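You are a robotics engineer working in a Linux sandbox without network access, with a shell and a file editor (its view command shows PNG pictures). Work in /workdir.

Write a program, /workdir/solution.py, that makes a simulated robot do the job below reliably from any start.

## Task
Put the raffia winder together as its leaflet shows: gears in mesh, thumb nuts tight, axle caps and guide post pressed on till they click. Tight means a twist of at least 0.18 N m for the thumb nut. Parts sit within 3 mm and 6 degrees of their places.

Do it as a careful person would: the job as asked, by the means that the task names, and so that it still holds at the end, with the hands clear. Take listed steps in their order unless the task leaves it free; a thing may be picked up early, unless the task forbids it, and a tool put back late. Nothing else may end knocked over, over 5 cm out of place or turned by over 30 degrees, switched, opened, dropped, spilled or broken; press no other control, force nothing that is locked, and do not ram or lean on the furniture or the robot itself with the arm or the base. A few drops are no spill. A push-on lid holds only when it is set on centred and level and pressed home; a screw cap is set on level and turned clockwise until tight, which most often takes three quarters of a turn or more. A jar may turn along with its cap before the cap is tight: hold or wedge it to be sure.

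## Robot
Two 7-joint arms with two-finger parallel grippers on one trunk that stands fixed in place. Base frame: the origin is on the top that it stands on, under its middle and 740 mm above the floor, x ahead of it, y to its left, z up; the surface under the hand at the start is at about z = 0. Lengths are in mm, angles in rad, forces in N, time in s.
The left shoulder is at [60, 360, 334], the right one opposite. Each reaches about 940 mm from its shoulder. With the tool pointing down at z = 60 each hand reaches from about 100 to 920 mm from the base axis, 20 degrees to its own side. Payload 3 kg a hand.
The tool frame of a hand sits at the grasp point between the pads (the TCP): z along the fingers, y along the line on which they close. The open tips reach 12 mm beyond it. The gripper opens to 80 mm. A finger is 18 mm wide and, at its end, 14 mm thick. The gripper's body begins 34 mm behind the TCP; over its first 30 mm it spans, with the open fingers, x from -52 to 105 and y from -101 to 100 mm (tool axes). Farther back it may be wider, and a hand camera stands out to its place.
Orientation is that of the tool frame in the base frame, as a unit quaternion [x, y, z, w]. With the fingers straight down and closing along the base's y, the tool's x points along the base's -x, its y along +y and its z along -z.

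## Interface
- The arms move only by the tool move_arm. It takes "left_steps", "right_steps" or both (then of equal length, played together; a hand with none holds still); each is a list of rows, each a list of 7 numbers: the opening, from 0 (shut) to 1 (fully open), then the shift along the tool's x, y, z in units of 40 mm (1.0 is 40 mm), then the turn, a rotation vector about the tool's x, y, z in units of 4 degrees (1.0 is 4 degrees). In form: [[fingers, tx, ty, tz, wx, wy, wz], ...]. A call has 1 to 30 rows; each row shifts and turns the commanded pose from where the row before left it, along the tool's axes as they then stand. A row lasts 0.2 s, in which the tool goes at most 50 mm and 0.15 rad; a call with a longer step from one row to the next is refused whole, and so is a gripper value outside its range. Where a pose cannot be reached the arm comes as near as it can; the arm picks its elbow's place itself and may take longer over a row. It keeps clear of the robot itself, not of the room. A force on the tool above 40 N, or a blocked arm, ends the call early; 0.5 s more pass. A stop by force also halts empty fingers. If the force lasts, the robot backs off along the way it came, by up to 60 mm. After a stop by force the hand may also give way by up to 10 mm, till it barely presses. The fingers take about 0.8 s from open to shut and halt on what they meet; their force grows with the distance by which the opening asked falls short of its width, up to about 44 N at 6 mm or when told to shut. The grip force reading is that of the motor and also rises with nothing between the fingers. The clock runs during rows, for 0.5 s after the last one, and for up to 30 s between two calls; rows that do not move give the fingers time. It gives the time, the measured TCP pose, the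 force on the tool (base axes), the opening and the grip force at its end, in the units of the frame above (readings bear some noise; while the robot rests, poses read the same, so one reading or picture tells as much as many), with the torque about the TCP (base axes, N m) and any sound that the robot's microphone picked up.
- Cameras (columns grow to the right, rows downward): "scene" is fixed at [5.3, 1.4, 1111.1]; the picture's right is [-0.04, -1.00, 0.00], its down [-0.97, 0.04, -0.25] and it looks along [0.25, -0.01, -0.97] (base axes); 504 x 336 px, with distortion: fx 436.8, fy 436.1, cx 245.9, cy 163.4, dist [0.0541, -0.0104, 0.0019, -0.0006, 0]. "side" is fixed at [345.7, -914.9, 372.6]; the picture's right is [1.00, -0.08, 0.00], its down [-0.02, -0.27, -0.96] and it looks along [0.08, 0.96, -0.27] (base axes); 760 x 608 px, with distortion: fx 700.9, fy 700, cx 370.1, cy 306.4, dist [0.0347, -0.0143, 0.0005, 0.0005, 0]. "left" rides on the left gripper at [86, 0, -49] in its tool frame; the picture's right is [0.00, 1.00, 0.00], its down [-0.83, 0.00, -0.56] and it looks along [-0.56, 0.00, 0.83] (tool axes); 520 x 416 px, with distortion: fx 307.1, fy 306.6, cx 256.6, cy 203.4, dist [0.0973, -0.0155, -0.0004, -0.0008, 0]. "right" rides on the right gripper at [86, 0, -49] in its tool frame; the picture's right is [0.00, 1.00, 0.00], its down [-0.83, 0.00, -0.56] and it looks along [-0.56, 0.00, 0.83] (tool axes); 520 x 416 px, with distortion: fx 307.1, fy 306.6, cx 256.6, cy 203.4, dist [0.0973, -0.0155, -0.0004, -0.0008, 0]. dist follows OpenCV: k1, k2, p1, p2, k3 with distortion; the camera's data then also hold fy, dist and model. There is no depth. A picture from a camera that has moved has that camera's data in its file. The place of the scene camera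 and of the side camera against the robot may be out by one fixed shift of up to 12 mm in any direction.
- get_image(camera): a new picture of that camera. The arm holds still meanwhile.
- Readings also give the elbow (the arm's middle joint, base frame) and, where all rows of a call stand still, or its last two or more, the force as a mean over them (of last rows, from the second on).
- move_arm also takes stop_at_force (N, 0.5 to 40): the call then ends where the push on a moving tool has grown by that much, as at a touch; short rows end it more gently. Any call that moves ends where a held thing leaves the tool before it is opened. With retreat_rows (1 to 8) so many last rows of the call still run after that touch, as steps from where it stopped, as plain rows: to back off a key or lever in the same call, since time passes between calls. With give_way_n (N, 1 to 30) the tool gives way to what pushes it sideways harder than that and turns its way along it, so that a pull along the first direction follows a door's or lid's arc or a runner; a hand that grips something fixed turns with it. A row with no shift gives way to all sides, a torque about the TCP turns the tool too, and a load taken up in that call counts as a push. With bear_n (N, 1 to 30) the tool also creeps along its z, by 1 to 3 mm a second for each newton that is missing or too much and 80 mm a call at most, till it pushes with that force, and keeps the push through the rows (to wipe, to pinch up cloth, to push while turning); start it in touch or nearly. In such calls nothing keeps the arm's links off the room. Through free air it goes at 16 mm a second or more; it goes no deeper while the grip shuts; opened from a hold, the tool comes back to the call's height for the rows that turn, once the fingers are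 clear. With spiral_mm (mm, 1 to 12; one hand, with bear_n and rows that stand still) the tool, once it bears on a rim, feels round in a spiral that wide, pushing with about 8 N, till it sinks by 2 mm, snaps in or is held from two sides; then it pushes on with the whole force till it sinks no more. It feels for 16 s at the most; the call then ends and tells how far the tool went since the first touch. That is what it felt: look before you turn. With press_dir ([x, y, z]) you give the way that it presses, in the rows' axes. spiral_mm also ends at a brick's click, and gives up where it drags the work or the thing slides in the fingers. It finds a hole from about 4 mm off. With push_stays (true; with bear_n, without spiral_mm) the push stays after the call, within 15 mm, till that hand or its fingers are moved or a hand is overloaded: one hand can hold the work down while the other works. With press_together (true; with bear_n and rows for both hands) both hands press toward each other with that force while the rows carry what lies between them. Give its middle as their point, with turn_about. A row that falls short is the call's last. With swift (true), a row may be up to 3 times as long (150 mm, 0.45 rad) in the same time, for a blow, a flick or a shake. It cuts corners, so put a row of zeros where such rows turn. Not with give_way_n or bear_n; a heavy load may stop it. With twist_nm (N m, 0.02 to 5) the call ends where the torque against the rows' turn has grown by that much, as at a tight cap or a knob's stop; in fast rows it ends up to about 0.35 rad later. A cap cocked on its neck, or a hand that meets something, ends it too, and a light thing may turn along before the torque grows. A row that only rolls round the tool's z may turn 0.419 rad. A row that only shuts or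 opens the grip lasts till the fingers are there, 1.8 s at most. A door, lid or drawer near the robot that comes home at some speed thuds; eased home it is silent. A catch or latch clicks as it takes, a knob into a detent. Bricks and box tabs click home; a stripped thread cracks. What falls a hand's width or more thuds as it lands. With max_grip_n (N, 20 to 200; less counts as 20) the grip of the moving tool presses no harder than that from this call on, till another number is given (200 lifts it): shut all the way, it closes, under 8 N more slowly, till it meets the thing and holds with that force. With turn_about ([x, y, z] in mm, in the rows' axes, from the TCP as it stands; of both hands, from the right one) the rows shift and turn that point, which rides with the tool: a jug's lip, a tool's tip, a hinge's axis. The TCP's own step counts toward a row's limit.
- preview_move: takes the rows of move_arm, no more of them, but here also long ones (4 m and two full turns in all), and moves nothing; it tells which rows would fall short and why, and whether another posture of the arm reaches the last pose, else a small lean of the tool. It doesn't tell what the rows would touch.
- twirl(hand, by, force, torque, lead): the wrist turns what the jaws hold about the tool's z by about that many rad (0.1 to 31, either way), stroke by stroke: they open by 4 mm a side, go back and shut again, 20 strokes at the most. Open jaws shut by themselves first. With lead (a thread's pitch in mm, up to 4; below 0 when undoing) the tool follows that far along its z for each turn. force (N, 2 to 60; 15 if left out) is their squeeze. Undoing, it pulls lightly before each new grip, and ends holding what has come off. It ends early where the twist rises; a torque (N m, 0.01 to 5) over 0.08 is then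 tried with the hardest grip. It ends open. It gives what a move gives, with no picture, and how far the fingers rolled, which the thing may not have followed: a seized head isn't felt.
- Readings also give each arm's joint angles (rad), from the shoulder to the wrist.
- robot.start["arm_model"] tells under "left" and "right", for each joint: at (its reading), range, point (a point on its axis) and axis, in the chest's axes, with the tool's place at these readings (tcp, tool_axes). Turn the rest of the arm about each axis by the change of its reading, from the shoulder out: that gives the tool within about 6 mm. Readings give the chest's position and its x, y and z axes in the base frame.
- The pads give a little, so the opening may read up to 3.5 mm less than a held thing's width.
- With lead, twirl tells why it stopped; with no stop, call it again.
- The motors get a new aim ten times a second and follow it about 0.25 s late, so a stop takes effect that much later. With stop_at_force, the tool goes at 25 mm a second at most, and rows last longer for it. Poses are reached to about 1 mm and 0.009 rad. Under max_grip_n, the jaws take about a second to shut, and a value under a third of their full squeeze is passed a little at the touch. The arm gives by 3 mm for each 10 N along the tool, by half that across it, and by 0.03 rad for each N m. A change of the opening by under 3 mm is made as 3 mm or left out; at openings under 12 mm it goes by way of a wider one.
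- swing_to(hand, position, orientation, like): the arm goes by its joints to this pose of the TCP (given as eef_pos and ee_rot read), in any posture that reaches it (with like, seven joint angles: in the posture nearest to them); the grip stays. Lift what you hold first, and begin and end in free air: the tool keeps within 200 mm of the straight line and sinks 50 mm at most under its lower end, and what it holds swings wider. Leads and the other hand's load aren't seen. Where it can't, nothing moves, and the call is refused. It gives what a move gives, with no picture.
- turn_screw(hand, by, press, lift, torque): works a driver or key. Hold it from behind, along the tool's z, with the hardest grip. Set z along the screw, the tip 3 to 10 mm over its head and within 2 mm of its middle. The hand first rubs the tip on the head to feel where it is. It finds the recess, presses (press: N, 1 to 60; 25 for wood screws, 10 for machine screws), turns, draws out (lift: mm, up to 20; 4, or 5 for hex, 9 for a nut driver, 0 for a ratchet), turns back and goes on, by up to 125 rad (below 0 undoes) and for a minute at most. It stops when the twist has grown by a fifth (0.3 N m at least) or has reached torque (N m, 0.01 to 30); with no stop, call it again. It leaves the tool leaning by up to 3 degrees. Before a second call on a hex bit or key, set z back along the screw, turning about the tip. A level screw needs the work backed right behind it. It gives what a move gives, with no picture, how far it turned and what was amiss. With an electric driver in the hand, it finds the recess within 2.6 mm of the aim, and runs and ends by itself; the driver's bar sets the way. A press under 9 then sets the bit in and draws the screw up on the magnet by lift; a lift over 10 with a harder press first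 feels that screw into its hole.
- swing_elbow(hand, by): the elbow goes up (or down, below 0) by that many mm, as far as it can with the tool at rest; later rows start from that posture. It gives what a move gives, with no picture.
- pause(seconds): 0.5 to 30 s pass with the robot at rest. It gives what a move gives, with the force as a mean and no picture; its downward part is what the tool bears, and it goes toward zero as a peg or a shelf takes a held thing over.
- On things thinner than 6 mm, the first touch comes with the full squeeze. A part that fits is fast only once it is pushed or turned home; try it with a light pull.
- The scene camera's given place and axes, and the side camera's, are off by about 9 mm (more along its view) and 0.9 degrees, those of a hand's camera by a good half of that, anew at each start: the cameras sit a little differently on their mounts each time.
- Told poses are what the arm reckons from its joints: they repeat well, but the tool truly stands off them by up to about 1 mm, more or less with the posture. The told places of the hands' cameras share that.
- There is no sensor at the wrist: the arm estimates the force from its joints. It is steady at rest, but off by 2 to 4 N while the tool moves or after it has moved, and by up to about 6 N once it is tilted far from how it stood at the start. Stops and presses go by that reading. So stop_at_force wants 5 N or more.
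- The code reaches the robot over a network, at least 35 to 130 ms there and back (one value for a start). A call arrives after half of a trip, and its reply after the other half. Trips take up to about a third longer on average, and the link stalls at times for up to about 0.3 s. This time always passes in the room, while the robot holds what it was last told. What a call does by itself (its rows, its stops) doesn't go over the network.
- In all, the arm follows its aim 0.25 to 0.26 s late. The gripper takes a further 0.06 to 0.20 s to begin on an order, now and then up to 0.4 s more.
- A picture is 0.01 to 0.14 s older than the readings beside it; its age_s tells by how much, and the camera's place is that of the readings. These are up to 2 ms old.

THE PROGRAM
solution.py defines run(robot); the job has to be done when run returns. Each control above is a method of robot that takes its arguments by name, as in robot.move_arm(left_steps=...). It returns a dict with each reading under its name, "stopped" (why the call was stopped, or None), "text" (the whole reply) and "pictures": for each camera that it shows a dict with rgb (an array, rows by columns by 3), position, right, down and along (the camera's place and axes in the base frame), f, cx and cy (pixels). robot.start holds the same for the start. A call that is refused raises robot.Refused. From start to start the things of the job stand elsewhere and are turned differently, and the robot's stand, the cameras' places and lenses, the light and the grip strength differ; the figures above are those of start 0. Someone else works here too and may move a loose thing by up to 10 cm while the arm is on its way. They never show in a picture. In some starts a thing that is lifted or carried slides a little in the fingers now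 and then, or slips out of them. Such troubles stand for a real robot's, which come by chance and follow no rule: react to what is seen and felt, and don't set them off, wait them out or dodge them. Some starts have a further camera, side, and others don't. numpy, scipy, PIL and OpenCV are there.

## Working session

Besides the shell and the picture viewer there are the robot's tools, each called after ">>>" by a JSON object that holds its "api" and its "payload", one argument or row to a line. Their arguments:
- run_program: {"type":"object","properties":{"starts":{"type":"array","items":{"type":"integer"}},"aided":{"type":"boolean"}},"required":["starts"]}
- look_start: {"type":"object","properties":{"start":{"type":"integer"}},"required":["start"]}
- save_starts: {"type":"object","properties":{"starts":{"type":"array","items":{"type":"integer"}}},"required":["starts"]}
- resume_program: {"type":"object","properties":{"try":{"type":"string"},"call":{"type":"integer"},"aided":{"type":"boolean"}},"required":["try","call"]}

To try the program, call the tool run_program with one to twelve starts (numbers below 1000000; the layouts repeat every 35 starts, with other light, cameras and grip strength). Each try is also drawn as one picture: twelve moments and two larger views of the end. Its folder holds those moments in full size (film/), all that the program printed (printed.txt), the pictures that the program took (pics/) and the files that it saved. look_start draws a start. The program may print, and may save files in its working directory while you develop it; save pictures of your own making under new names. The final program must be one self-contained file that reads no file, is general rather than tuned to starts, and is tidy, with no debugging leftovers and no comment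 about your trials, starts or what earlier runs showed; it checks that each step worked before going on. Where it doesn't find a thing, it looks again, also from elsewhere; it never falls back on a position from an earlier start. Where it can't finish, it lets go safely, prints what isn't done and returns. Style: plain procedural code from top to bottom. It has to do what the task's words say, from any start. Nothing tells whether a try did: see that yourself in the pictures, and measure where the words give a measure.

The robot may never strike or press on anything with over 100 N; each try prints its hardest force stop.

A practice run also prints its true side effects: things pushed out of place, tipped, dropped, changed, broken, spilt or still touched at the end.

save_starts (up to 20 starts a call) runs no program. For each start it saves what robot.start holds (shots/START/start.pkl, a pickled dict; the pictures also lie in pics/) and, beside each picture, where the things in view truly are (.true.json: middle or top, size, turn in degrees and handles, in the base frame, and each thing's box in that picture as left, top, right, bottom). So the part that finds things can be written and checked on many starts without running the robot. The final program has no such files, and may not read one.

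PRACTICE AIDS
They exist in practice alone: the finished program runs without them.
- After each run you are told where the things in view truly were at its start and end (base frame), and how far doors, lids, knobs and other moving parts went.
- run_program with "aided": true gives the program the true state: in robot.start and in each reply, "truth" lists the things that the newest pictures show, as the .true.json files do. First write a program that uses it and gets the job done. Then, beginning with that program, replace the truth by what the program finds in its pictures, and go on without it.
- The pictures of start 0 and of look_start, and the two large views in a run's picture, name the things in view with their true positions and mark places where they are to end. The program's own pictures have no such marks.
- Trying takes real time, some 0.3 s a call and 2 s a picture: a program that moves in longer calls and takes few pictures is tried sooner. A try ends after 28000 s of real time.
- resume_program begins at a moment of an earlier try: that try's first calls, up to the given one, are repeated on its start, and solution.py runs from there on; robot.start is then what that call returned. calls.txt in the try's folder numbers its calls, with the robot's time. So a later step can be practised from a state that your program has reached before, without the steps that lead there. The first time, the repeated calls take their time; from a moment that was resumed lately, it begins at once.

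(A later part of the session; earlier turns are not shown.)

>>> {"api": "run_program", "payload": {
  "starts": [175,176,177,179,181,182,184,185,186,187,188,190],
  "aided": true
}}

```text
start 175: the program ran to its end; ended at 1376 s after 650 calls; force stops 1, the hardest at 40 N; side effects: none; picture: runs/047_start175/film.png
truly, at the start (base frame, mm): brass bush middle [229.0, -190.0, 5.0], turned 81.0 degrees; brass bush middle [347.0, 362.0, 5.0], turned 159.0 degrees; brass bush middle [308.0, -293.0, 5.0], turned -148.0 degrees; large gear middle [497.0, -368.0, 20.0], turned -146.0 degrees; small gear middle [230.0, -357.0, 20.0], turned -77.0 degrees; middle gear middle [374.0, -377.0, 9.0], turned 19.0 degrees; pillar middle [137.0, 217.0, 14.0], turned -54.0 degrees; pillar middle [178.0, 302.0, 14.0], turned -158.0 degrees; gear guard middle [500.0, 65.0, 15.0], turned -90.0 degrees; hand wheel middle [252.0, -92.0, 20.0], turned 174.0 degrees; reel middle [489.0, 344.0, 27.0], turned 20.0 degrees; card core middle [85.0, 220.0, 24.0], turned -173.0 degrees; top flange middle [216.0, 163.0, 9.0], turned -141.0 degrees; small raffia spool middle [179.0, 431.0, 25.0], turned -77.0 degrees; thumb nut middle [244.0, 78.0, 7.0], turned -33.0 degrees; thumb nut middle [393.0, -236.0, 7.0], turned 96.0 degrees
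truly, at the end (base frame, mm): 
The small gear has slipped from the fingers.
The middle gear has slipped from the fingers.
The large gear has slipped from the fingers.
The wheel has slipped from the fingers.
The reel has slipped from the fingers.
The core has slipped from the fingers.
The flange has slipped from the fingers.
The spool has slipped from the fingers.
The winder is put together.

start 176: the program ran to its end; ended at 1459 s after 635 calls; force stops 1, the hardest at 41 N; side effects: none; picture: runs/047_start176/film.png
truly, at the start (base frame, mm): brass bush middle [261.0, -119.0, 5.0], turned -112.0 degrees; brass bush middle [261.0, 213.0, 5.0], turned -61.0 degrees; brass bush middle [450.0, -330.0, 5.0], turned 127.0 degrees; large gear middle [475.0, -460.0, 20.0], turned -127.0 degrees; small gear middle [134.0, -229.0, 20.0], turned 159.0 degrees; middle gear middle [220.0, -238.0, 9.0], turned 74.0 degrees; pillar middle [527.0, 101.0, 14.0], turned 176.0 degrees; pillar middle [465.0, 129.0, 14.0], turned -36.0 degrees; gear guard middle [450.0, -135.0, 15.0], turned -90.0 degrees; hand wheel middle [268.0, -392.0, 20.0], turned 138.0 degrees; reel middle [489.0, 217.0, 27.0], turned -169.0 degrees; card core middle [156.0, -142.0, 24.0], turned 25.0 degrees; top flange middle [224.0, 74.0, 9.0], turned 28.0 degrees; small raffia spool middle [328.0, 287.0, 25.0], turned 4.0 degrees; thumb nut middle [204.0, -79.0, 7.0], turned -71.0 degrees; thumb nut middle [460.0, -566.0, 7.0], turned -39.0 degrees
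truly, at the end (base frame, mm): brass bush middle [335.0, -176.0, 23.0], turned 146.0 degrees; brass bush middle [335.0, -230.0, 23.0], turned -25.0 degrees; brass bush middle [335.0, -137.0, 23.0], turned 145.0 degrees; large gear middle [335.0, -230.0, 48.0], turned -91.0 degrees; small gear middle [335.0, -137.0, 48.0], turned 87.0 degrees; middle gear middle [335.0, -176.0, 37.0], turned 47.0 degrees; pillar middle [335.0, -293.0, 32.0], turned 149.0 degrees; pillar middle [335.0, -82.0, 32.0], turned -97.0 degrees; gear guard middle [336.0, -187.0, 49.0], turned -90.0 degrees; hand wheel middle [335.0, -229.0, 74.0], turned -91.0 degrees; reel middle [335.0, -137.0, 80.0], turned -94.0 degrees; card core middle [335.0, -137.0, 83.0], turned 165.0 degrees; top flange middle [335.0, -137.0, 115.0], turned 12.0 degrees; small raffia spool middle [335.0, 13.0, 43.0], turned -71.0 degrees; thumb nut middle [335.0, -293.0, 59.0], turned 15.0 degrees; thumb nut middle [335.0, -83.0, 59.0], turned 66.0 degrees
The small gear has slipped from the fingers.
The middle gear has slipped from the fingers.
The large gear has slipped from the fingers.
The wheel has slipped from the fingers.
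The reel has slipped from the fingers.
The core has slipped from the fingers.
The flange has slipped from the fingers.
The spool has slipped from the fingers.
The winder is put together.

start 177: the program ran to its end; ended at 1228 s after 505 calls; force stops 0; side effects: none; picture: runs/047_start177/film.png
truly, at the start (base frame, mm): brass bush middle [160.0, 258.0, 5.0], turned 166.0 degrees; brass bush middle [460.0, 21.0, 5.0], turned -16.0 degrees; brass bush middle [202.0, 6.0, 5.0], turned -143.0 degrees; large gear middle [636.0, -344.0, 20.0], turned 164.0 degrees; small gear middle [327.0, -280.0, 20.0], turned -123.0 degrees; middle gear middle [249.0, -60.0, 9.0], turned -161.0 degrees; pillar middle [444.0, -25.0, 14.0], turned 160.0 degrees; pillar middle [253.0, 209.0, 14.0], turned 24.0 degrees; gear guard middle [500.0, -35.0, 15.0], turned -90.0 degrees; hand wheel middle [434.0, -276.0, 20.0], turned -153.0 degrees; reel middle [408.0, 218.0, 27.0], turned -60.0 degrees; card core middle [97.0, -26.0, 24.0], turned 65.0 degrees; top flange middle [263.0, 99.0, 9.0], turned 51.0 degrees; small raffia spool middle [454.0, 311.0, 25.0], turned 174.0 degrees; thumb nut middle [295.0, -151.0, 7.0], turned 153.0 degrees; thumb nut middle [299.0, -451.0, 7.0], turned 14.0 degrees
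truly, at the end (base frame, mm): brass bush middle [385.0, -76.0, 23.0], turned -131.0 degrees; brass bush middle [385.0, -130.0, 23.0], turned -51.0 degrees; brass bush middle [385.0, -37.0, 23.0], turned -157.0 degrees; large gear middle [385.0, -130.0, 48.0], turned -174.0 degrees; small gear middle [385.0, -37.0, 48.0], turned -84.0 degrees; middle gear middle [385.0, -76.0, 37.0], turned -164.0 degrees; pillar middle [385.0, -193.0, 32.0], turned -125.0 degrees; pillar middle [385.0, 17.0, 32.0], turned 54.0 degrees; gear guard middle [385.0, -88.0, 49.0], turned -90.0 degrees; hand wheel middle [385.0, -131.0, 74.0], turned -83.0 degrees; reel middle [385.0, -37.0, 81.0], turned -176.0 degrees; card core middle [39.0, -50.0, 17.0], turned 126.0 degrees; top flange middle [263.0, 99.0, 9.0], turned 51.0 degrees; small raffia spool middle [455.0, 314.0, 25.0], turned 175.0 degrees; thumb nut middle [385.0, -193.0, 59.0], turned -164.0 degrees; thumb nut middle [385.0, 17.0, 59.0], turned 141.0 degrees
The small gear has slipped from the fingers.
The middle gear has slipped from the fingers.
The large gear has slipped from the fingers.
The wheel has slipped from the fingers.
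The reel has slipped from the fingers.
The core has slipped from the fingers.
Stopped: the core cannot be gripped. Not fitted: core, flange, cap, cap, spool, post

start 179: the program ran to its end; ended at 2227 s after 1014 calls; force stops 0; side effects: none; picture: runs/047_start179/film.png
truly, at the start (base frame, mm): brass bush middle [369.0, 218.0, 5.0], turned -5.0 degrees; brass bush middle [456.0, -49.0, 5.0], turned -37.0 degrees; brass bush middle [144.0, -4.0, 5.0], turned -153.0 degrees; large gear middle [207.0, -262.0, 20.0], turned 115.0 degrees; small gear middle [272.0, -371.0, 20.0], turned -153.0 degrees; middle gear middle [132.0, -115.0, 9.0], turned 7.0 degrees; pillar middle [202.0, 36.0, 14.0], turned 149.0 degrees; pillar middle [448.0, -159.0, 14.0], turned 74.0 degrees; gear guard middle [500.0, -35.0, 15.0], turned -90.0 degrees; hand wheel middle [602.0, -347.0, 20.0], turned -68.0 degrees; reel middle [287.0, 367.0, 27.0], turned 14.0 degrees; card core middle [258.0, -37.0, 24.0], turned 151.0 degrees; top flange middle [394.0, 319.0, 9.0], turned -95.0 degrees; small raffia spool middle [445.0, 218.0, 25.0], turned -154.0 degrees; thumb nut middle [481.0, -343.0, 7.0], turned 82.0 degrees; thumb nut middle [455.0, -280.0, 7.0], turned -85.0 degrees
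truly, at the end (base frame, mm): brass bush middle [385.0, -37.0, 23.0], turned -23.0 degrees; brass bush middle [385.0, -130.0, 23.0], turned 89.0 degrees; brass bush middle [385.0, -76.0, 23.0], turned -171.0 degrees; large gear middle [385.0, -130.0, 48.0], turned 91.0 degrees; small gear middle [385.0, -37.0, 48.0], turned -94.0 degrees; middle gear middle [385.0, -76.0, 37.0], turned 25.0 degrees; pillar middle [385.0, 18.0, 32.0], turned 129.0 degrees; pillar middle [385.0, -193.0, 32.0], turned 158.0 degrees; gear guard middle [385.0, -89.0, 49.0], turned -90.0 degrees; hand wheel middle [385.0, -130.0, 74.0], turned -88.0 degrees; reel middle [385.0, -37.0, 81.0], turned 178.0 degrees; card core middle [385.0, -37.0, 83.0], turned 139.0 degrees; top flange middle [400.0, 378.0, 27.0], turned -90.0 degrees; small raffia spool middle [703.0, 276.0, 25.0], turned 81.0 degrees; thumb nut middle [385.0, -193.0, 59.0], turned 157.0 degrees; thumb nut middle [385.0, 17.0, 59.0], turned 12.0 degrees
The small gear has slipped from the fingers.
The middle gear has slipped from the fingers.
The large gear has slipped from the fingers.
The wheel has slipped from the fingers.
The reel has slipped from the fingers.
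The spool has slipped from the fingers.
The core has slipped from the fingers.
The flange has slipped from the fingers.
Stopped: no flange is to be seen. Not fitted: flange, cap, cap, spool, post

start 181: the program ran to its end; ended at 245 s after 125 calls; force stops 0; side effects: none; picture: runs/047_start181/film.png
truly, at the start (base frame, mm): brass bush middle [322.0, 106.0, 5.0], turned 74.0 degrees; brass bush middle [469.0, 349.0, 5.0], turned 112.0 degrees; brass bush middle [461.0, 19.0, 5.0], turned 39.0 degrees; large gear middle [253.0, -157.0, 20.0], turned -164.0 degrees; small gear middle [137.0, 153.0, 20.0], turned -62.0 degrees; middle gear middle [281.0, 222.0, 9.0], turned -113.0 degrees; pillar middle [234.0, 434.0, 14.0], turned -90.0 degrees; pillar middle [306.0, -81.0, 14.0], turned 43.0 degrees; gear guard middle [500.0, 65.0, 15.0], turned -90.0 degrees; hand wheel middle [420.0, -156.0, 20.0], turned 62.0 degrees; reel middle [320.0, 362.0, 27.0], turned -35.0 degrees; card core middle [350.0, 515.0, 24.0], turned -143.0 degrees; top flange middle [164.0, 40.0, 9.0], turned -137.0 degrees; small raffia spool middle [546.0, 409.0, 25.0], turned 95.0 degrees; thumb nut middle [304.0, -242.0, 7.0], turned 119.0 degrees; thumb nut middle [296.0, -5.0, 7.0], turned -140.0 degrees
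truly, at the end (base frame, mm): brass bush middle [385.0, 24.0, 23.0], turned 126.0 degrees; brass bush middle [385.0, 63.0, 23.0], turned 8.0 degrees; brass bush middle [385.0, -30.0, 23.0], turned 83.0 degrees; large gear middle [253.0, -157.0, 20.0], turned -164.0 degrees; small gear middle [30.0, 107.0, 13.0], turned -107.0 degrees; middle gear middle [281.0, 222.0, 9.0], turned -113.0 degrees; pillar middle [234.0, 434.0, 14.0], turned -90.0 degrees; pillar middle [306.0, -81.0, 14.0], turned 43.0 degrees; gear guard middle [500.0, 65.0, 15.0], turned -90.0 degrees; hand wheel middle [420.0, -156.0, 20.0], turned 62.0 degrees; reel middle [320.0, 362.0, 27.0], turned -35.0 degrees; card core middle [350.0, 515.0, 24.0], turned -143.0 degrees; top flange middle [164.0, 40.0, 9.0], turned -137.0 degrees; small raffia spool middle [546.0, 409.0, 25.0], turned 95.0 degrees; thumb nut middle [304.0, -242.0, 7.0], turned 119.0 degrees; thumb nut middle [296.0, -5.0, 7.0], turned -140.0 degrees
The small gear has slipped from the fingers.
Stopped: the small gear cannot be gripped. Not fitted: small gear, middle gear, large gear, pillar, pillar, guard, nut, nut, wheel, reel, core, flange, cap, cap, spool, post

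start 182: the program ran to its end; ended at 2038 s after 824 calls; force stops 0; side effects: none; picture: runs/047_start182/film.png
truly, at the start (base frame, mm): brass bush middle [346.0, 1.0, 5.0], turned 156.0 degrees; brass bush middle [229.0, 172.0, 5.0], turned 10.0 degrees; brass bush middle [174.0, 70.0, 5.0], turned -129.0 degrees; large gear middle [10.0, -177.0, 20.0], turned 65.0 degrees; small gear middle [242.0, -160.0, 20.0], turned 85.0 degrees; middle gear middle [85.0, 143.0, 9.0], turned -31.0 degrees; pillar middle [467.0, 254.0, 14.0], turned -80.0 degrees; pillar middle [384.0, 30.0, 14.0], turned -170.0 degrees; gear guard middle [400.0, -25.0, 15.0], turned -135.0 degrees; hand wheel middle [100.0, -68.0, 20.0], turned -55.0 degrees; reel middle [656.0, 239.0, 27.0], turned -140.0 degrees; card core middle [417.0, 439.0, 24.0], turned -30.0 degrees; top flange middle [308.0, 286.0, 9.0], turned 118.0 degrees; small raffia spool middle [534.0, 443.0, 25.0], turned -50.0 degrees; thumb nut middle [-62.0, -55.0, 7.0], turned 138.0 degrees; thumb nut middle [146.0, -222.0, 7.0], turned 100.0 degrees
truly, at the end (base frame, mm): brass bush middle [251.0, -11.0, 23.0], turned 126.0 degrees; brass bush middle [289.0, 27.0, 23.0], turned -37.0 degrees; brass bush middle [317.0, 55.0, 23.0], turned -158.0 degrees; large gear middle [251.0, -11.0, 48.0], turned -48.0 degrees; small gear middle [317.0, 55.0, 48.0], turned 45.0 degrees; middle gear middle [290.0, 27.0, 37.0], turned 68.0 degrees; pillar middle [355.0, 93.0, 32.0], turned -80.0 degrees; pillar middle [206.0, -55.0, 32.0], turned 130.0 degrees; gear guard middle [281.0, 19.0, 49.0], turned -135.0 degrees; hand wheel middle [251.0, -11.0, 74.0], turned -138.0 degrees; reel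 middle [317.0, 55.0, 80.0], turned 133.0 degrees; card core middle [317.0, 54.0, 83.0], turned -80.0 degrees; top flange middle [317.0, 55.0, 115.0], turned 71.0 degrees; small raffia spool middle [424.0, 160.0, 43.0], turned 54.0 degrees; thumb nut middle [206.0, -55.0, 59.0], turned 68.0 degrees; thumb nut middle [355.0, 93.0, 59.0], turned 62.0 degrees
The small gear has slipped from the fingers.
The middle gear has slipped from the fingers.
The large gear has slipped from the fingers.
The wheel has slipped from the fingers.
The reel has slipped from the fingers.
The core has slipped from the fingers.
The flange has slipped from the fingers.
The spool has slipped from the fingers.
The winder is put together.

start 184: the program ran to its end; ended at 1274 s after 466 calls; force stops 0; side effects: none; picture: runs/047_start184/film.png
truly, at the start (base frame, mm): brass bush middle [252.0, 170.0, 5.0], turned -52.0 degrees; brass bush middle [317.0, -26.0, 5.0], turned 106.0 degrees; brass bush middle [303.0, -111.0, 5.0], turned -122.0 degrees; large gear middle [398.0, -470.0, 20.0], turned 113.0 degrees; small gear middle [165.0, -229.0, 20.0], turned 65.0 degrees; middle gear middle [281.0, 67.0, 9.0], turned 94.0 degrees; pillar middle [172.0, 56.0, 14.0], turned -76.0 degrees; pillar middle [206.0, 180.0, 14.0], turned 152.0 degrees; gear guard middle [500.0, -35.0, 15.0], turned -90.0 degrees; hand wheel middle [485.0, -263.0, 20.0], turned -167.0 degrees; reel middle [527.0, 378.0, 27.0], turned 94.0 degrees; card core middle [131.0, 168.0, 24.0], turned -27.0 degrees; top flange middle [400.0, 351.0, 9.0], turned -12.0 degrees; small raffia spool middle [533.0, 228.0, 25.0], turned -62.0 degrees; thumb nut middle [267.0, -53.0, 7.0], turned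 30.0 degrees; thumb nut middle [528.0, -402.0, 7.0], turned 167.0 degrees
truly, at the end (base frame, mm): brass bush middle [385.0, -76.0, 23.0], turned -83.0 degrees; brass bush middle [385.0, -130.0, 23.0], turned -148.0 degrees; brass bush middle [385.0, -37.0, 23.0], turned -157.0 degrees; large gear middle [385.0, -130.0, 48.0], turned 81.0 degrees; small gear middle [385.0, -37.0, 48.0], turned 79.0 degrees; middle gear middle [385.0, -76.0, 37.0], turned 55.0 degrees; pillar middle [385.0, 17.0, 32.0], turned -76.0 degrees; pillar middle [385.0, -193.0, 32.0], turned 77.0 degrees; gear guard middle [385.0, -87.0, 52.0], turned -90.0 degrees; hand wheel middle [485.0, -263.0, 20.0], turned -167.0 degrees; reel middle [527.0, 378.0, 27.0], turned 94.0 degrees; card core middle [131.0, 168.0, 24.0], turned -27.0 degrees; top flange middle [400.0, 351.0, 9.0], turned -12.0 degrees; small raffia spool middle [533.0, 228.0, 25.0], turned -62.0 degrees; thumb nut middle [237.0, -219.0, 13.0], turned 99.0 degrees; thumb nut middle [385.0, -193.0, 59.0], turned -25.0 degrees
The small gear has slipped from the fingers.
The small gear has slipped from the fingers.
The middle gear has slipped from the fingers.
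The large gear has slipped from the fingers.
The nut has slipped from the fingers.
Stopped: the nut cannot be gripped. Not fitted: nut, wheel, reel, core, flange, cap, cap, spool, post

start 185: the program ran to its end; ended at 1412 s after 675 calls; force stops 0; side effects: none; picture: runs/047_start185/film.png
truly, at the start (base frame, mm): brass bush middle [207.0, -79.0, 5.0], turned 73.0 degrees; brass bush middle [187.0, 26.0, 5.0], turned 106.0 degrees; brass bush middle [251.0, -175.0, 5.0], turned 124.0 degrees; large gear middle [100.0, -232.0, 20.0], turned -66.0 degrees; small gear middle [249.0, 224.0, 20.0], turned -82.0 degrees; middle gear middle [414.0, -522.0, 9.0], turned -172.0 degrees; pillar middle [454.0, 148.0, 14.0], turned -67.0 degrees; pillar middle [87.0, -58.0, 14.0], turned 21.0 degrees; gear guard middle [450.0, -85.0, 15.0], turned -90.0 degrees; hand wheel middle [432.0, -310.0, 20.0], turned 100.0 degrees; reel middle [142.0, 231.0, 27.0], turned -120.0 degrees; card core middle [138.0, 79.0, 24.0], turned 103.0 degrees; top flange middle [332.0, 154.0, 9.0], turned 134.0 degrees; small raffia spool middle [400.0, 257.0, 25.0], turned -94.0 degrees; thumb nut middle [356.0, -389.0, 7.0], turned -11.0 degrees; thumb nut middle [302.0, -406.0, 7.0], turned -171.0 degrees
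truly, at the end (base frame, mm): brass bush middle [335.0, -87.0, 23.0], turned 73.0 degrees; brass bush middle [335.0, -126.0, 23.0], turned 96.0 degrees; brass bush middle [335.0, -180.0, 23.0], turned 80.0 degrees; large gear middle [100.0, -232.0, 20.0], turned -66.0 degrees; small gear middle [335.0, -87.0, 48.0], turned -88.0 degrees; middle gear middle [430.0, -327.0, 19.0], turned -157.0 degrees; pillar middle [454.0, 148.0, 14.0], turned -67.0 degrees; pillar middle [87.0, -58.0, 14.0], turned 21.0 degrees; gear guard middle [220.0, 39.0, 3.0], turned -105.0 degrees; hand wheel middle [432.0, -311.0, 20.0], turned 100.0 degrees; reel middle [142.0, 231.0, 27.0], turned -120.0 degrees; card core middle [138.0, 79.0, 24.0], turned 103.0 degrees; top flange middle [332.0, 154.0, 9.0], turned 134.0 degrees; small raffia spool middle [400.0, 257.0, 25.0], turned -94.0 degrees; thumb nut middle [356.0, -389.0, 7.0], turned -11.0 degrees; thumb nut middle [302.0, -406.0, 7.0], turned -171.0 degrees
The small gear has slipped from the fingers.
The middle gear has slipped from the fingers.
Stopped: no middle gear is to be seen. Not fitted: middle gear, large gear, pillar, pillar, guard, nut, nut, wheel, reel, core, flange, cap, cap, spool, post

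start 186: the program ran to its end; ended at 855 s after 377 calls; force stops 1, the hardest at 40 N; side effects: none; picture: runs/047_start186/film.png
truly, at the start (base frame, mm): brass bush middle [339.0, 275.0, 5.0], turned -151.0 degrees; brass bush middle [316.0, 140.0, 5.0], turned 86.0 degrees; brass bush middle [449.0, -37.0, 5.0], turned -128.0 degrees; large gear middle [156.0, -230.0, 20.0], turned -35.0 degrees; small gear middle [222.0, -48.0, 20.0], turned 140.0 degrees; middle gear middle [261.0, -214.0, 9.0], turned 44.0 degrees; pillar middle [301.0, 11.0, 14.0], turned -36.0 degrees; pillar middle [279.0, -101.0, 14.0], turned 149.0 degrees; gear guard middle [500.0, -85.0, 15.0], turned -90.0 degrees; hand wheel middle [435.0, -361.0, 20.0], turned 100.0 degrees; reel middle [332.0, 204.0, 27.0], turned 33.0 degrees; card core middle [109.0, -44.0, 24.0], turned -97.0 degrees; top flange middle [515.0, 248.0, 9.0], turned -26.0 degrees; small raffia spool middle [341.0, 353.0, 25.0], turned 167.0 degrees; thumb nut middle [538.0, -502.0, 7.0], turned -121.0 degrees; thumb nut middle [501.0, -453.0, 7.0], turned -111.0 degrees
truly, at the end (base frame, mm): brass bush middle [385.0, -87.0, 23.0], turned 98.0 degrees; brass bush middle [385.0, -180.0, 23.0], turned -81.0 degrees; large gear middle [385.0, -180.0, 48.0], turned -90.0 degrees; small gear middle [385.0, -87.0, 48.0], turned 92.0 degrees; middle gear middle [385.0, -126.0, 37.0], turned 0.0 degrees; pillar middle [385.0, -33.0, 32.0], turned -6.0 degrees; pillar middle [385.0, -243.0, 32.0], turned -121.0 degrees; gear guard middle [386.0, -138.0, 49.0], turned -90.0 degrees; hand wheel middle [385.0, -180.0, 74.0], turned -90.0 degrees; reel middle [332.0, 204.0, 27.0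], turned 33.0 degrees; card core middle [109.0, -44.0, 24.0], turned -97.0 degrees; top flange middle [515.0, 248.0, 9.0], turned -26.0 degrees; small raffia spool middle [341.0, 353.0, 25.0], turned 167.0 degrees; thumb nut middle [385.0, -33.0, 59.0], turned -17.0 degrees; thumb nut middle [385.0, -243.0, 59.0], turned -42.0 degrees; axle cap middle [480.0, -269.0, 10.0], turned 79.0 degrees
The small gear has slipped from the fingers.
The middle gear has slipped from the fingers.
The large gear has slipped from the fingers.
The wheel has slipped from the fingers.
Stopped: the right arm was stopped on its way. Not fitted: reel, core, flange, cap, cap, spool, post

start 187: the program ran to its end; ended at 1969 s after 920 calls; force stops 0; side effects: none; picture: runs/047_start187/film.png
truly, at the start (base frame, mm): brass bush middle [254.0, -150.0, 5.0], turned 4.0 degrees; brass bush middle [389.0, 271.0, 5.0], turned 133.0 degrees; brass bush middle [288.0, 190.0, 5.0], turned -17.0 degrees; large gear middle [92.0, -146.0, 20.0], turned -159.0 degrees; small gear middle [274.0, 25.0, 20.0], turned 12.0 degrees; middle gear middle [193.0, -173.0, 9.0], turned -96.0 degrees; pillar middle [670.0, 259.0, 14.0], turned -32.0 degrees; pillar middle [227.0, 170.0, 14.0], turned 2.0 degrees; gear guard middle [500.0, 15.0, 15.0], turned -90.0 degrees; hand wheel middle [357.0, -238.0, 20.0], turned -79.0 degrees; reel middle [206.0, 113.0, 27.0], turned 91.0 degrees; card core middle [176.0, 257.0, 24.0], turned -144.0 degrees; top flange middle [317.0, 359.0, 9.0], turned -78.0 degrees; small raffia spool middle [472.0, 341.0, 25.0], turned 1.0 degrees; thumb nut middle [310.0, -319.0, 7.0], turned 71.0 degrees; thumb nut middle [307.0, -428.0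, 7.0], turned 136.0 degrees
truly, at the end (base frame, mm): brass bush middle [385.0, -80.0, 23.0], turned 98.0 degrees; brass bush middle [385.0, 13.0, 23.0], turned 177.0 degrees; brass bush middle [385.0, -26.0, 23.0], turned -62.0 degrees; large gear middle [385.0, -80.0, 48.0], turned -109.0 degrees; small gear middle [385.0, 13.0, 48.0], turned 87.0 degrees; middle gear middle [385.0, -26.0, 37.0], turned -90.0 degrees; pillar middle [385.0, -143.0, 32.0], turned 165.0 degrees; pillar middle [385.0, 67.0, 32.0], turned 39.0 degrees; gear guard middle [385.0, -37.0, 49.0], turned -90.0 degrees; hand wheel middle [385.0, -80.0, 74.0], turned -107.0 degrees; reel middle [385.0, 14.0, 81.0], turned 177.0 degrees; card core middle [384.0, 14.0, 83.0], turned 14.0 degrees; top flange middle [202.0, 102.0, 27.0], turned 15.0 degrees; small raffia spool middle [472.0, 341.0, 25.0], turned 1.0 degrees; thumb nut middle [385.0, -143.0, 59.0], turned 102.0 degrees; thumb nut middle [385.0, 67.0, 59.0], turned -119.0 degrees
The small gear has slipped from the fingers.
The middle gear has slipped from the fingers.
The large gear has slipped from the fingers.
The wheel has slipped from the fingers.
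The reel has slipped from the fingers.
The core has slipped from the fingers.
The flange has slipped from the fingers.
Stopped: no flange is to be seen. Not fitted: flange, cap, cap, spool, post

start 188: the program ran to its end; ended at 2199 s after 819 calls; force stops 0; side effects: wn reel on the floor; picture: runs/047_start188/film.png
truly, at the start (base frame, mm): brass bush middle [431.0, 205.0, 5.0], turned 163.0 degrees; brass bush middle [212.0, 217.0, 5.0], turned 160.0 degrees; brass bush middle [486.0, -216.0, 5.0], turned 1.0 degrees; large gear middle [182.0, -304.0, 20.0], turned 19.0 degrees; small gear middle [166.0, 48.0, 20.0], turned -157.0 degrees; middle gear middle [241.0, -124.0, 9.0], turned -85.0 degrees; pillar middle [514.0, 111.0, 14.0], turned 115.0 degrees; pillar middle [309.0, -127.0, 14.0], turned -77.0 degrees; gear guard middle [500.0, -35.0, 15.0], turned -90.0 degrees; hand wheel middle [399.0, -321.0, 20.0], turned 143.0 degrees; reel middle [322.0, 214.0, 27.0], turned 43.0 degrees; card core middle [371.0, 355.0, 24.0], turned -61.0 degrees; top flange middle [261.0, 344.0, 9.0], turned 82.0 degrees; small raffia spool middle [606.0, 256.0, 25.0], turned 55.0 degrees; thumb nut middle [329.0, -470.0, 7.0], turned -138.0 degrees; thumb nut middle [319.0, -65.0, 7.0], turned 110.0 degrees
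truly, at the end (base frame, mm): brass bush middle [385.0, -76.0, 23.0], turned -171.0 degrees; brass bush middle [385.0, -130.0, 23.0], turned 174.0 degrees; brass bush middle [385.0, -37.0, 23.0], turned 22.0 degrees; large gear middle [385.0, -130.0, 48.0], turned 86.0 degrees; small gear middle [385.0, -37.0, 48.0], turned 83.0 degrees; middle gear middle [385.0, -76.0, 37.0], turned -86.0 degrees; pillar middle [385.0, -193.0, 32.0], turned 175.0 degrees; pillar middle [385.0, 17.0, 32.0], turned 45.0 degrees; gear guard middle [384.0, -88.0, 49.0], turned -90.0 degrees; hand wheel middle [385.0, -130.0, 74.0], turned -94.0 degrees; reel middle [-894.0, -267.0, -719.0], turned 172.0 degrees; card core middle [371.0, 355.0, 24.0], turned -61.0 degrees; top flange middle [261.0, 344.0, 9.0], turned 82.0 degrees; small raffia spool middle [606.0, 256.0, 25.0], turned 55.0 degrees; thumb nut middle [385.0, 17.0, 59.0], turned -3.0 degrees; thumb nut middle [385.0, -193.0, 59.0], turned -105.0 degrees
The small gear has slipped from the fingers.
The middle gear has slipped from the fingers.
The large gear has slipped from the fingers.
The wheel has slipped from the fingers.
The reel has slipped from the fingers.
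Stopped: no reel is to be seen. Not fitted: reel, core, flange, cap, cap, spool, post

start 190: the program ran to its end; ended at 2203 s after 929 calls; force stops 0; side effects: none; picture: runs/047_start190/film.png
truly, at the start (base frame, mm): brass bush middle [306.0, -290.0, 5.0], turned -25.0 degrees; brass bush middle [265.0, -16.0, 5.0], turned -1.0 degrees; brass bush middle [458.0, -328.0, 5.0], turned -173.0 degrees; large gear middle [172.0, -15.0, 20.0], turned 72.0 degrees; small gear middle [216.0, -267.0, 20.0], turned -100.0 degrees; middle gear middle [262.0, -78.0, 9.0], turned -86.0 degrees; pillar middle [140.0, -164.0, 14.0], turned -170.0 degrees; pillar middle [345.0, 91.0, 14.0], turned -32.0 degrees; gear guard middle [500.0, -135.0, 15.0], turned -90.0 degrees; hand wheel middle [92.0, -498.0, 20.0], turned 97.0 degrees; reel middle [268.0, 47.0, 27.0], turned 63.0 degrees; card core middle [140.0, 143.0, 24.0], turned 136.0 degrees; top flange middle [257.0, 159.0, 9.0], turned 160.0 degrees; small raffia spool middle [482.0, 227.0, 25.0], turned -108.0 degrees; thumb nut middle [348.0, -582.0, 7.0], turned -94.0 degrees; thumb nut middle [317.0, -390.0, 7.0], turned 109.0 degrees
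truly, at the end (base frame, mm): brass bush middle [385.0, -230.0, 23.0], turned 21.0 degrees; brass bush middle [385.0, -176.0, 23.0], turned -54.0 degrees; brass bush middle [385.0, -137.0, 23.0], turned -127.0 degrees; large gear middle [172.0, -15.0, 20.0], turned 72.0 degrees; small gear middle [469.0, 450.0, 20.0], turned 123.0 degrees; middle gear middle [262.0, -78.0, 9.0], turned -86.0 degrees; pillar middle [140.0, -164.0, 14.0], turned -170.0 degrees; pillar middle [345.0, 91.0, 14.0], turned -32.0 degrees; gear guard middle [560.0, 139.0, 3.0], turned -1.0 degrees; hand wheel middle [92.0, -498.0, 20.0], turned 97.0 degrees; reel middle [268.0, 47.0, 27.0], turned 63.0 degrees; card core middle [140.0, 143.0, 24.0], turned 136.0 degrees; top flange middle [257.0, 159.0, 9.0], turned 160.0 degrees; small raffia spool middle [482.0, 227.0, 25.0], turned -108.0 degrees; thumb nut middle [348.0, -582.0, 7.0], turned -94.0 degrees; thumb nut middle [317.0, -390.0, 7.0], turned 109.0 degrees
The small gear has slipped from the fingers.
The small gear has slipped from the fingers.
Stopped: no small gear is to be seen. Not fitted: small gear, middle gear, large gear, pillar, pillar, guard, nut, nut, wheel, reel, core, flange, cap, cap, spool, post
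```

```bash
cd /workdir; ls -la runs/047*/log.pkl | awk '{print $5/1e6,$9}' | tr '\n' ' '; python nm.py 047 | cut -c1-420; echo; echo == 186; tail -n 14 runs/047_start186/dev.txt | cut -c1-260
```

```text
69.8638 runs/047_start175/log.pkl 67.2408 runs/047_start176/log.pkl 54.0518 runs/047_start177/log.pkl 139.952 runs/047_start179/log.pkl 17.7474 runs/047_start181/log.pkl 95.6419 runs/047_start182/log.pkl 52.0618 runs/047_start184/log.pkl 99.5594 runs/047_start185/log.pkl 42.8191 runs/047_start186/log.pkl 115.365 runs/047_start187/log.pkl 102.179 runs/047_start188/log.pkl 126.647 runs/047_start190/log.pkl 047_start175 small gear@123:searchx2 | middle gear@169:search | large gear@200:search | guard@297:pickF | wheel@393:search | reel@447:stuck | core@480:searchx2 | flange@533:search | spool@611:search
047_start176 bush@88:pickFx2 | small gear@140:searchx2 | middle gear@200:search | large gear@236:search | wheel@383:search | reel@414:searchx2 | core@473:searchx2 | flange@525:caught | spool@591:search
047_start177 small gear@134:search | middle gear@184:search | large gear@224:search | wheel@379:caught | reel@394:searchx2 | core@446:searchx4,shovex4
047_start179 bush@62:pickFx2 | small gear@129:search | middle gear@161:search | large gear@201:search | wheel@360:search | reel@392:searchx5,pickFx8,shove | core@673:search | flange@708:searchx4
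047_start181 small gear@119:search,shove
047_start182 small gear@170:searchx8,pickFx6 | middle gear@297:search | large gear@332:search | nut@408:pickFx3 | wheel@507:prevx2,pickF,search | reel@571:searchx3,pickFx2 | core@635:caught | flange@647:search | spool@753:searchx2,pickF
047_start184 small gear@112:searchx2,slip | middle gear@160:searchx5 | large gear@278:searchx2 | nut@411:slip,searchx2,shovex2
047_start185 small gear@109:search | middle gear@143:searchx3
047_start186 small gear@114:search | middle gear@163:prevx2,search | large gear@215:search | wheel@353:search
047_start187 small gear@113:searchx2 | middle gear@162:search | large gear@200:search | wheel@388:search | reel@417:search | core@461:searchx2 | flange@510:searchx7,prevx12
047_start188 small gear@118:searchx3,pickF | middle gear@200:caught | large gear@214:search | wheel@408:search | reel@440:searchx2,prevx2
047_start190 small gear@127:searchx18,shove,pickFx3,slip

== 186
[352]   move_ r [ 432.5 -321.6  130. ] F [ 0.3 -2.8  1. ] Mz -0.11 w 80.0 |  | heard: thud
[353] caught False
[353] search ['wheel'] []
[357] found [([422.0, -335.0, 0.0], 0, 0.78, 'err [ 0.7 -0.2 -1. ] tilt 0 yawerr 0.4')]
[363] pick wheel [ 421.2 -335.2    0.2] r363 y-34 t0 ro0 score 0.78 True w 70.4 err [ 0.2 -0.2 -0.8] tilt 0 yawerr 0.4
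[366] grip 0.64 moved [ 0.4  0.  -0.2] [0.  0.1 0.3] err [-0.1 -0.5 -0.8] tilt 0 yawerr -0.0
[366] over r371 y63 t-0 ro-1 seat [ 384.8 -180.5   53.6] shift [-0.2 -0.1 -0.1]
[370] lowered True 53.9 off [1.1 0.5]
[373] on pin [0.3 0.3 0.2] yaw -90.5 match 0.72 err [ 0.1 -0.2 -1.2] tilt 0 yawerr -0.5
[373] on pin [0.3 0.3 5.7] yaw -90.5 match 0.36 err [ 0.1 -0.2  4.3] tilt 0 yawerr -0.5
[373] confirm True seat yaw -90.6
[373] ===== 12 reel t 844.8
[375]   move_ r [ 403.1 -101.8  122. ] F [-1.5 -6.   4.3] Mz 0.13 w 40.0 | row 5 (right hand): the force on the tool passed its limit at 40 N (the readings are | 
[377] end t 854.6 cpu 141
```

```bash
cd /workdir; echo == 184; sed -n '/===== 5/,$p' runs/047_start184/dev.txt | grep -v "swing\|ELBOW\|PREVIEW" | cut -c1-190 | tail -n 62
```

```text
== 184
[296] pick large gear [ 313.1 -262.6   31. ] l669 y19 t-15 ro0 score 0.61 True LEAN 131 w 64.7 err [-1.6  0.8 -0.1] tilt 132 yawerr -0.5
[299]   move_ l [170.9 -92.8  31.9] F [-2.8  2.3  1.6] Mz 0.05 w 64.7 | row 9 (left hand): the force on the tool changed by as much as was asked; the comman | 
[301] set down True [171.2 -91.8  97. ] l465 y31 t62 ro0
[301] search ['large gear'] []
[307] found [([160.0, -81.0, -0.0], 0, 0.77, 'err [-0.   1.4 -0.4] tilt 0 yawerr 0.5')]
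[313] pick large gear [159.5 -80.6  -0.1] r297 y35 t12 ro0 score 0.89 True w 19.4 err [-0.5  1.4 -0.3] tilt 0 yawerr 0.5
[316] grip 0.62 moved [ 0.7 -0.  -0.4] [-0.1  0.1  0.2] err [0.5 0.6 0.2] tilt 0 yawerr 0.1
[316] over r398 y20 t12 ro-0 seat [ 385.3 -129.6   28.1] shift [0.2 0.3 0.1]
[321] lowered True 28.2 off [0.7 0.5]
[324] on pin [0.5 0.2 0.2] yaw 80.6 match 0.61 err [0.8 0.7 0.2] tilt 0 yawerr -0.4
[324] on pin [0.2 0.3 5.1] yaw 66.5 match 0.27 err [0.5 0.7 5.1] tilt 0 yawerr 3.5
[324] confirm True seat yaw -5.4
[324] ===== 6 pillar t 789.8
[330] pick pillar [172.4  56.5  -0. ] r433 y-15 t12 ro0 score 0.85 True w 17.4 err [ 0.4  0.5 -0.1] tilt 0
[333] grip 0.8 moved [ 0.6 -0.1 -0.2] [-0. -0.  0.] err [ 0.2  0.6 -0.7] tilt 0
[333] over r499 y11 t12 ro-0 seat [385.1  17.7  18. ] shift [0.  0.6 0. ]
[336] lowered True 18.3 off [ 0.2 -0.3]
[339] on pin [ 0.2 -0.1  0.5] yaw 0.3 match 0.67 err [0.2 0.6 0.5] tilt 0
[339] on pin [0.1 0.1 5.7] yaw 0.3 match 0.34 err [0.1 0.8 5.6] tilt 0
[339] confirm True seat yaw 0.3
[339] ===== 7 pillar t 815.8
[346] pick pillar [204.9 180.3  -0. ] r558 y76 t0 ro0 score 0.73 True w 17.4 err [-1.1  0.3 -0.1] tilt 0
[349] grip 0.72 moved [ 1.  -0.1 -0.7] [ 0. -0.  0.] err [-0.6 -0.   0. ] tilt 0
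[349] over r364 y48 t-0 ro-0 seat [ 384.8 -192.4   18.3] shift [-0.3  0.5  0.3]
[352] lowered True 18.7 off [ 0.6 -0.6]
[355] on pin [ 0.6 -0.1  0. ] yaw -74.9 match 0.83 err [0.4 0.5 0.2] tilt 0
[355] on pin [0.6 0.  6.2] yaw -74.9 match 0.29 err [0.5 0.6 6.4] tilt 0
[355] confirm True seat yaw -74.9
[355] ===== 8 guard t 845.1
[361] pick guard [500.2 -34.7  12.2] r517 y57 t0 ro0 score 1 True w 43.8 err [ 0.2  0.3 -0.3] tilt 0 yawerr 0.0
[364] grip 0.5 moved [-0.2 -0.   0. ] [ 0.  -0.1 -0.2] err [-0.3  0.2  0.8] tilt 0 yawerr -0.8
[364] over r399 y55 t0 ro0 seat [384.8 -87.5  46.1] shift [-0.3  0.4  0.1]
[367] lowered True 48.7 off [0.5 0.1]
[370] on pin [-0.   0.4  3.3] yaw 0.5 match 0.86 err [-0.2 -0.1 -0.1] tilt 2 yawerr 0.5
[370] on pin [-0.   0.3  4.9] yaw 0.5 match 0.88 err [-0.2 -0.2  1.5] tilt 2 yawerr 0.5
[370] confirm True seat yaw 0.2
[370] ===== 9 nut t 882.4
[376] pick nut [ 528.  -402.    -0.1] r468 y-10 t0 ro0 score 0.71 True w 25.2 err [ 0.   0.  -0.3] tilt 0
[379] grip 0.65 moved [-0.2 -0.   0.1] [-0.  -0.1  0. ] err [ 1.   0.4 -0.3] tilt 0
[379] over r366 y18 t0 ro-0 seat [ 385.2 -192.7   58.3] shift [0.1 0.2 0.3]
[383]   move_ r [ 385.1 -193.    72.8] F [2.2 1.4 1.1] Mz -0.08 w 25.2 | row 4 (right hand): the force on the tool changed by as much as was asked; the comma | 
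[383] lowered True 57.6 off [ 0.1 -0.2]
[395]   move_ r [ 385.2 -192.9   68.4] F [ 2.8  0.5 -0.3] Mz -0.01 w 24.6 | row 6 (right hand): the torque grew by the amount asked; the commanded pose is now t | 
[399]   move_ r [ 384.8 -193.    68.3] F [3.4 1.2 0.8] Mz -0.15 w 24.6 | row 6 (right hand): the torque grew by the amount asked; the commanded pose is now t | 
[403] on pin [ 0.2 -0.5 -0.1] yaw 60.3 match 0.42 err [ 0.4 -0.2 -0. ] tilt 0
[403] on pin [-0.1 -0.3 11. ] yaw 60.3 match 0.16 err [ 0.1  0.  11.1] tilt 0
[403] confirm True seat yaw 60.3
[403] ===== 10 nut t 1003.8
[409] pick nut [267.2 -52.3  -0.5] r374 y-41 t0 ro0 score 0.75 True w 24.6 err [ 0.2 -0.3 -0.7] tilt 0
[411]   move_ r [352.4   3.8 169.9] F [ 2.3  0.1 -0.8] Mz 0.01 w 0.0 | row 13 (right hand): the held thing left the tool; the commanded pose is now the mea | heard: thud
[414] on pin [-0.  0. -2.] yaw 0.0 match 0.01 err [  0.  210.1   3.8] tilt 0
[414] on pin [-0.2 -0.2 12. ] yaw 0.0 match 0.04 err [ -0.1 209.9  17.8] tilt 0
[414] on pin [-0.3  0.  25. ] yaw 0.0 match 0.03 err [ -0.3 210.1  30.8] tilt 0
[414] stuck False
[414] caught False
[414] search ['nut'] []
[427] found [([482.0, 35.0, 13.0], 90, 0.55, 'err [ 97.4 234.5 -46.4] tilt 0')]
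[435] shove True nut
[435] search ['nut'] []
[464] found [([516.0, -124.0, 13.0], 90, 0.56, 'err [131.3  76.2 -46.4] tilt 0')]
[464] shove False nut
[466] end t 1273.6 cpu 520
```

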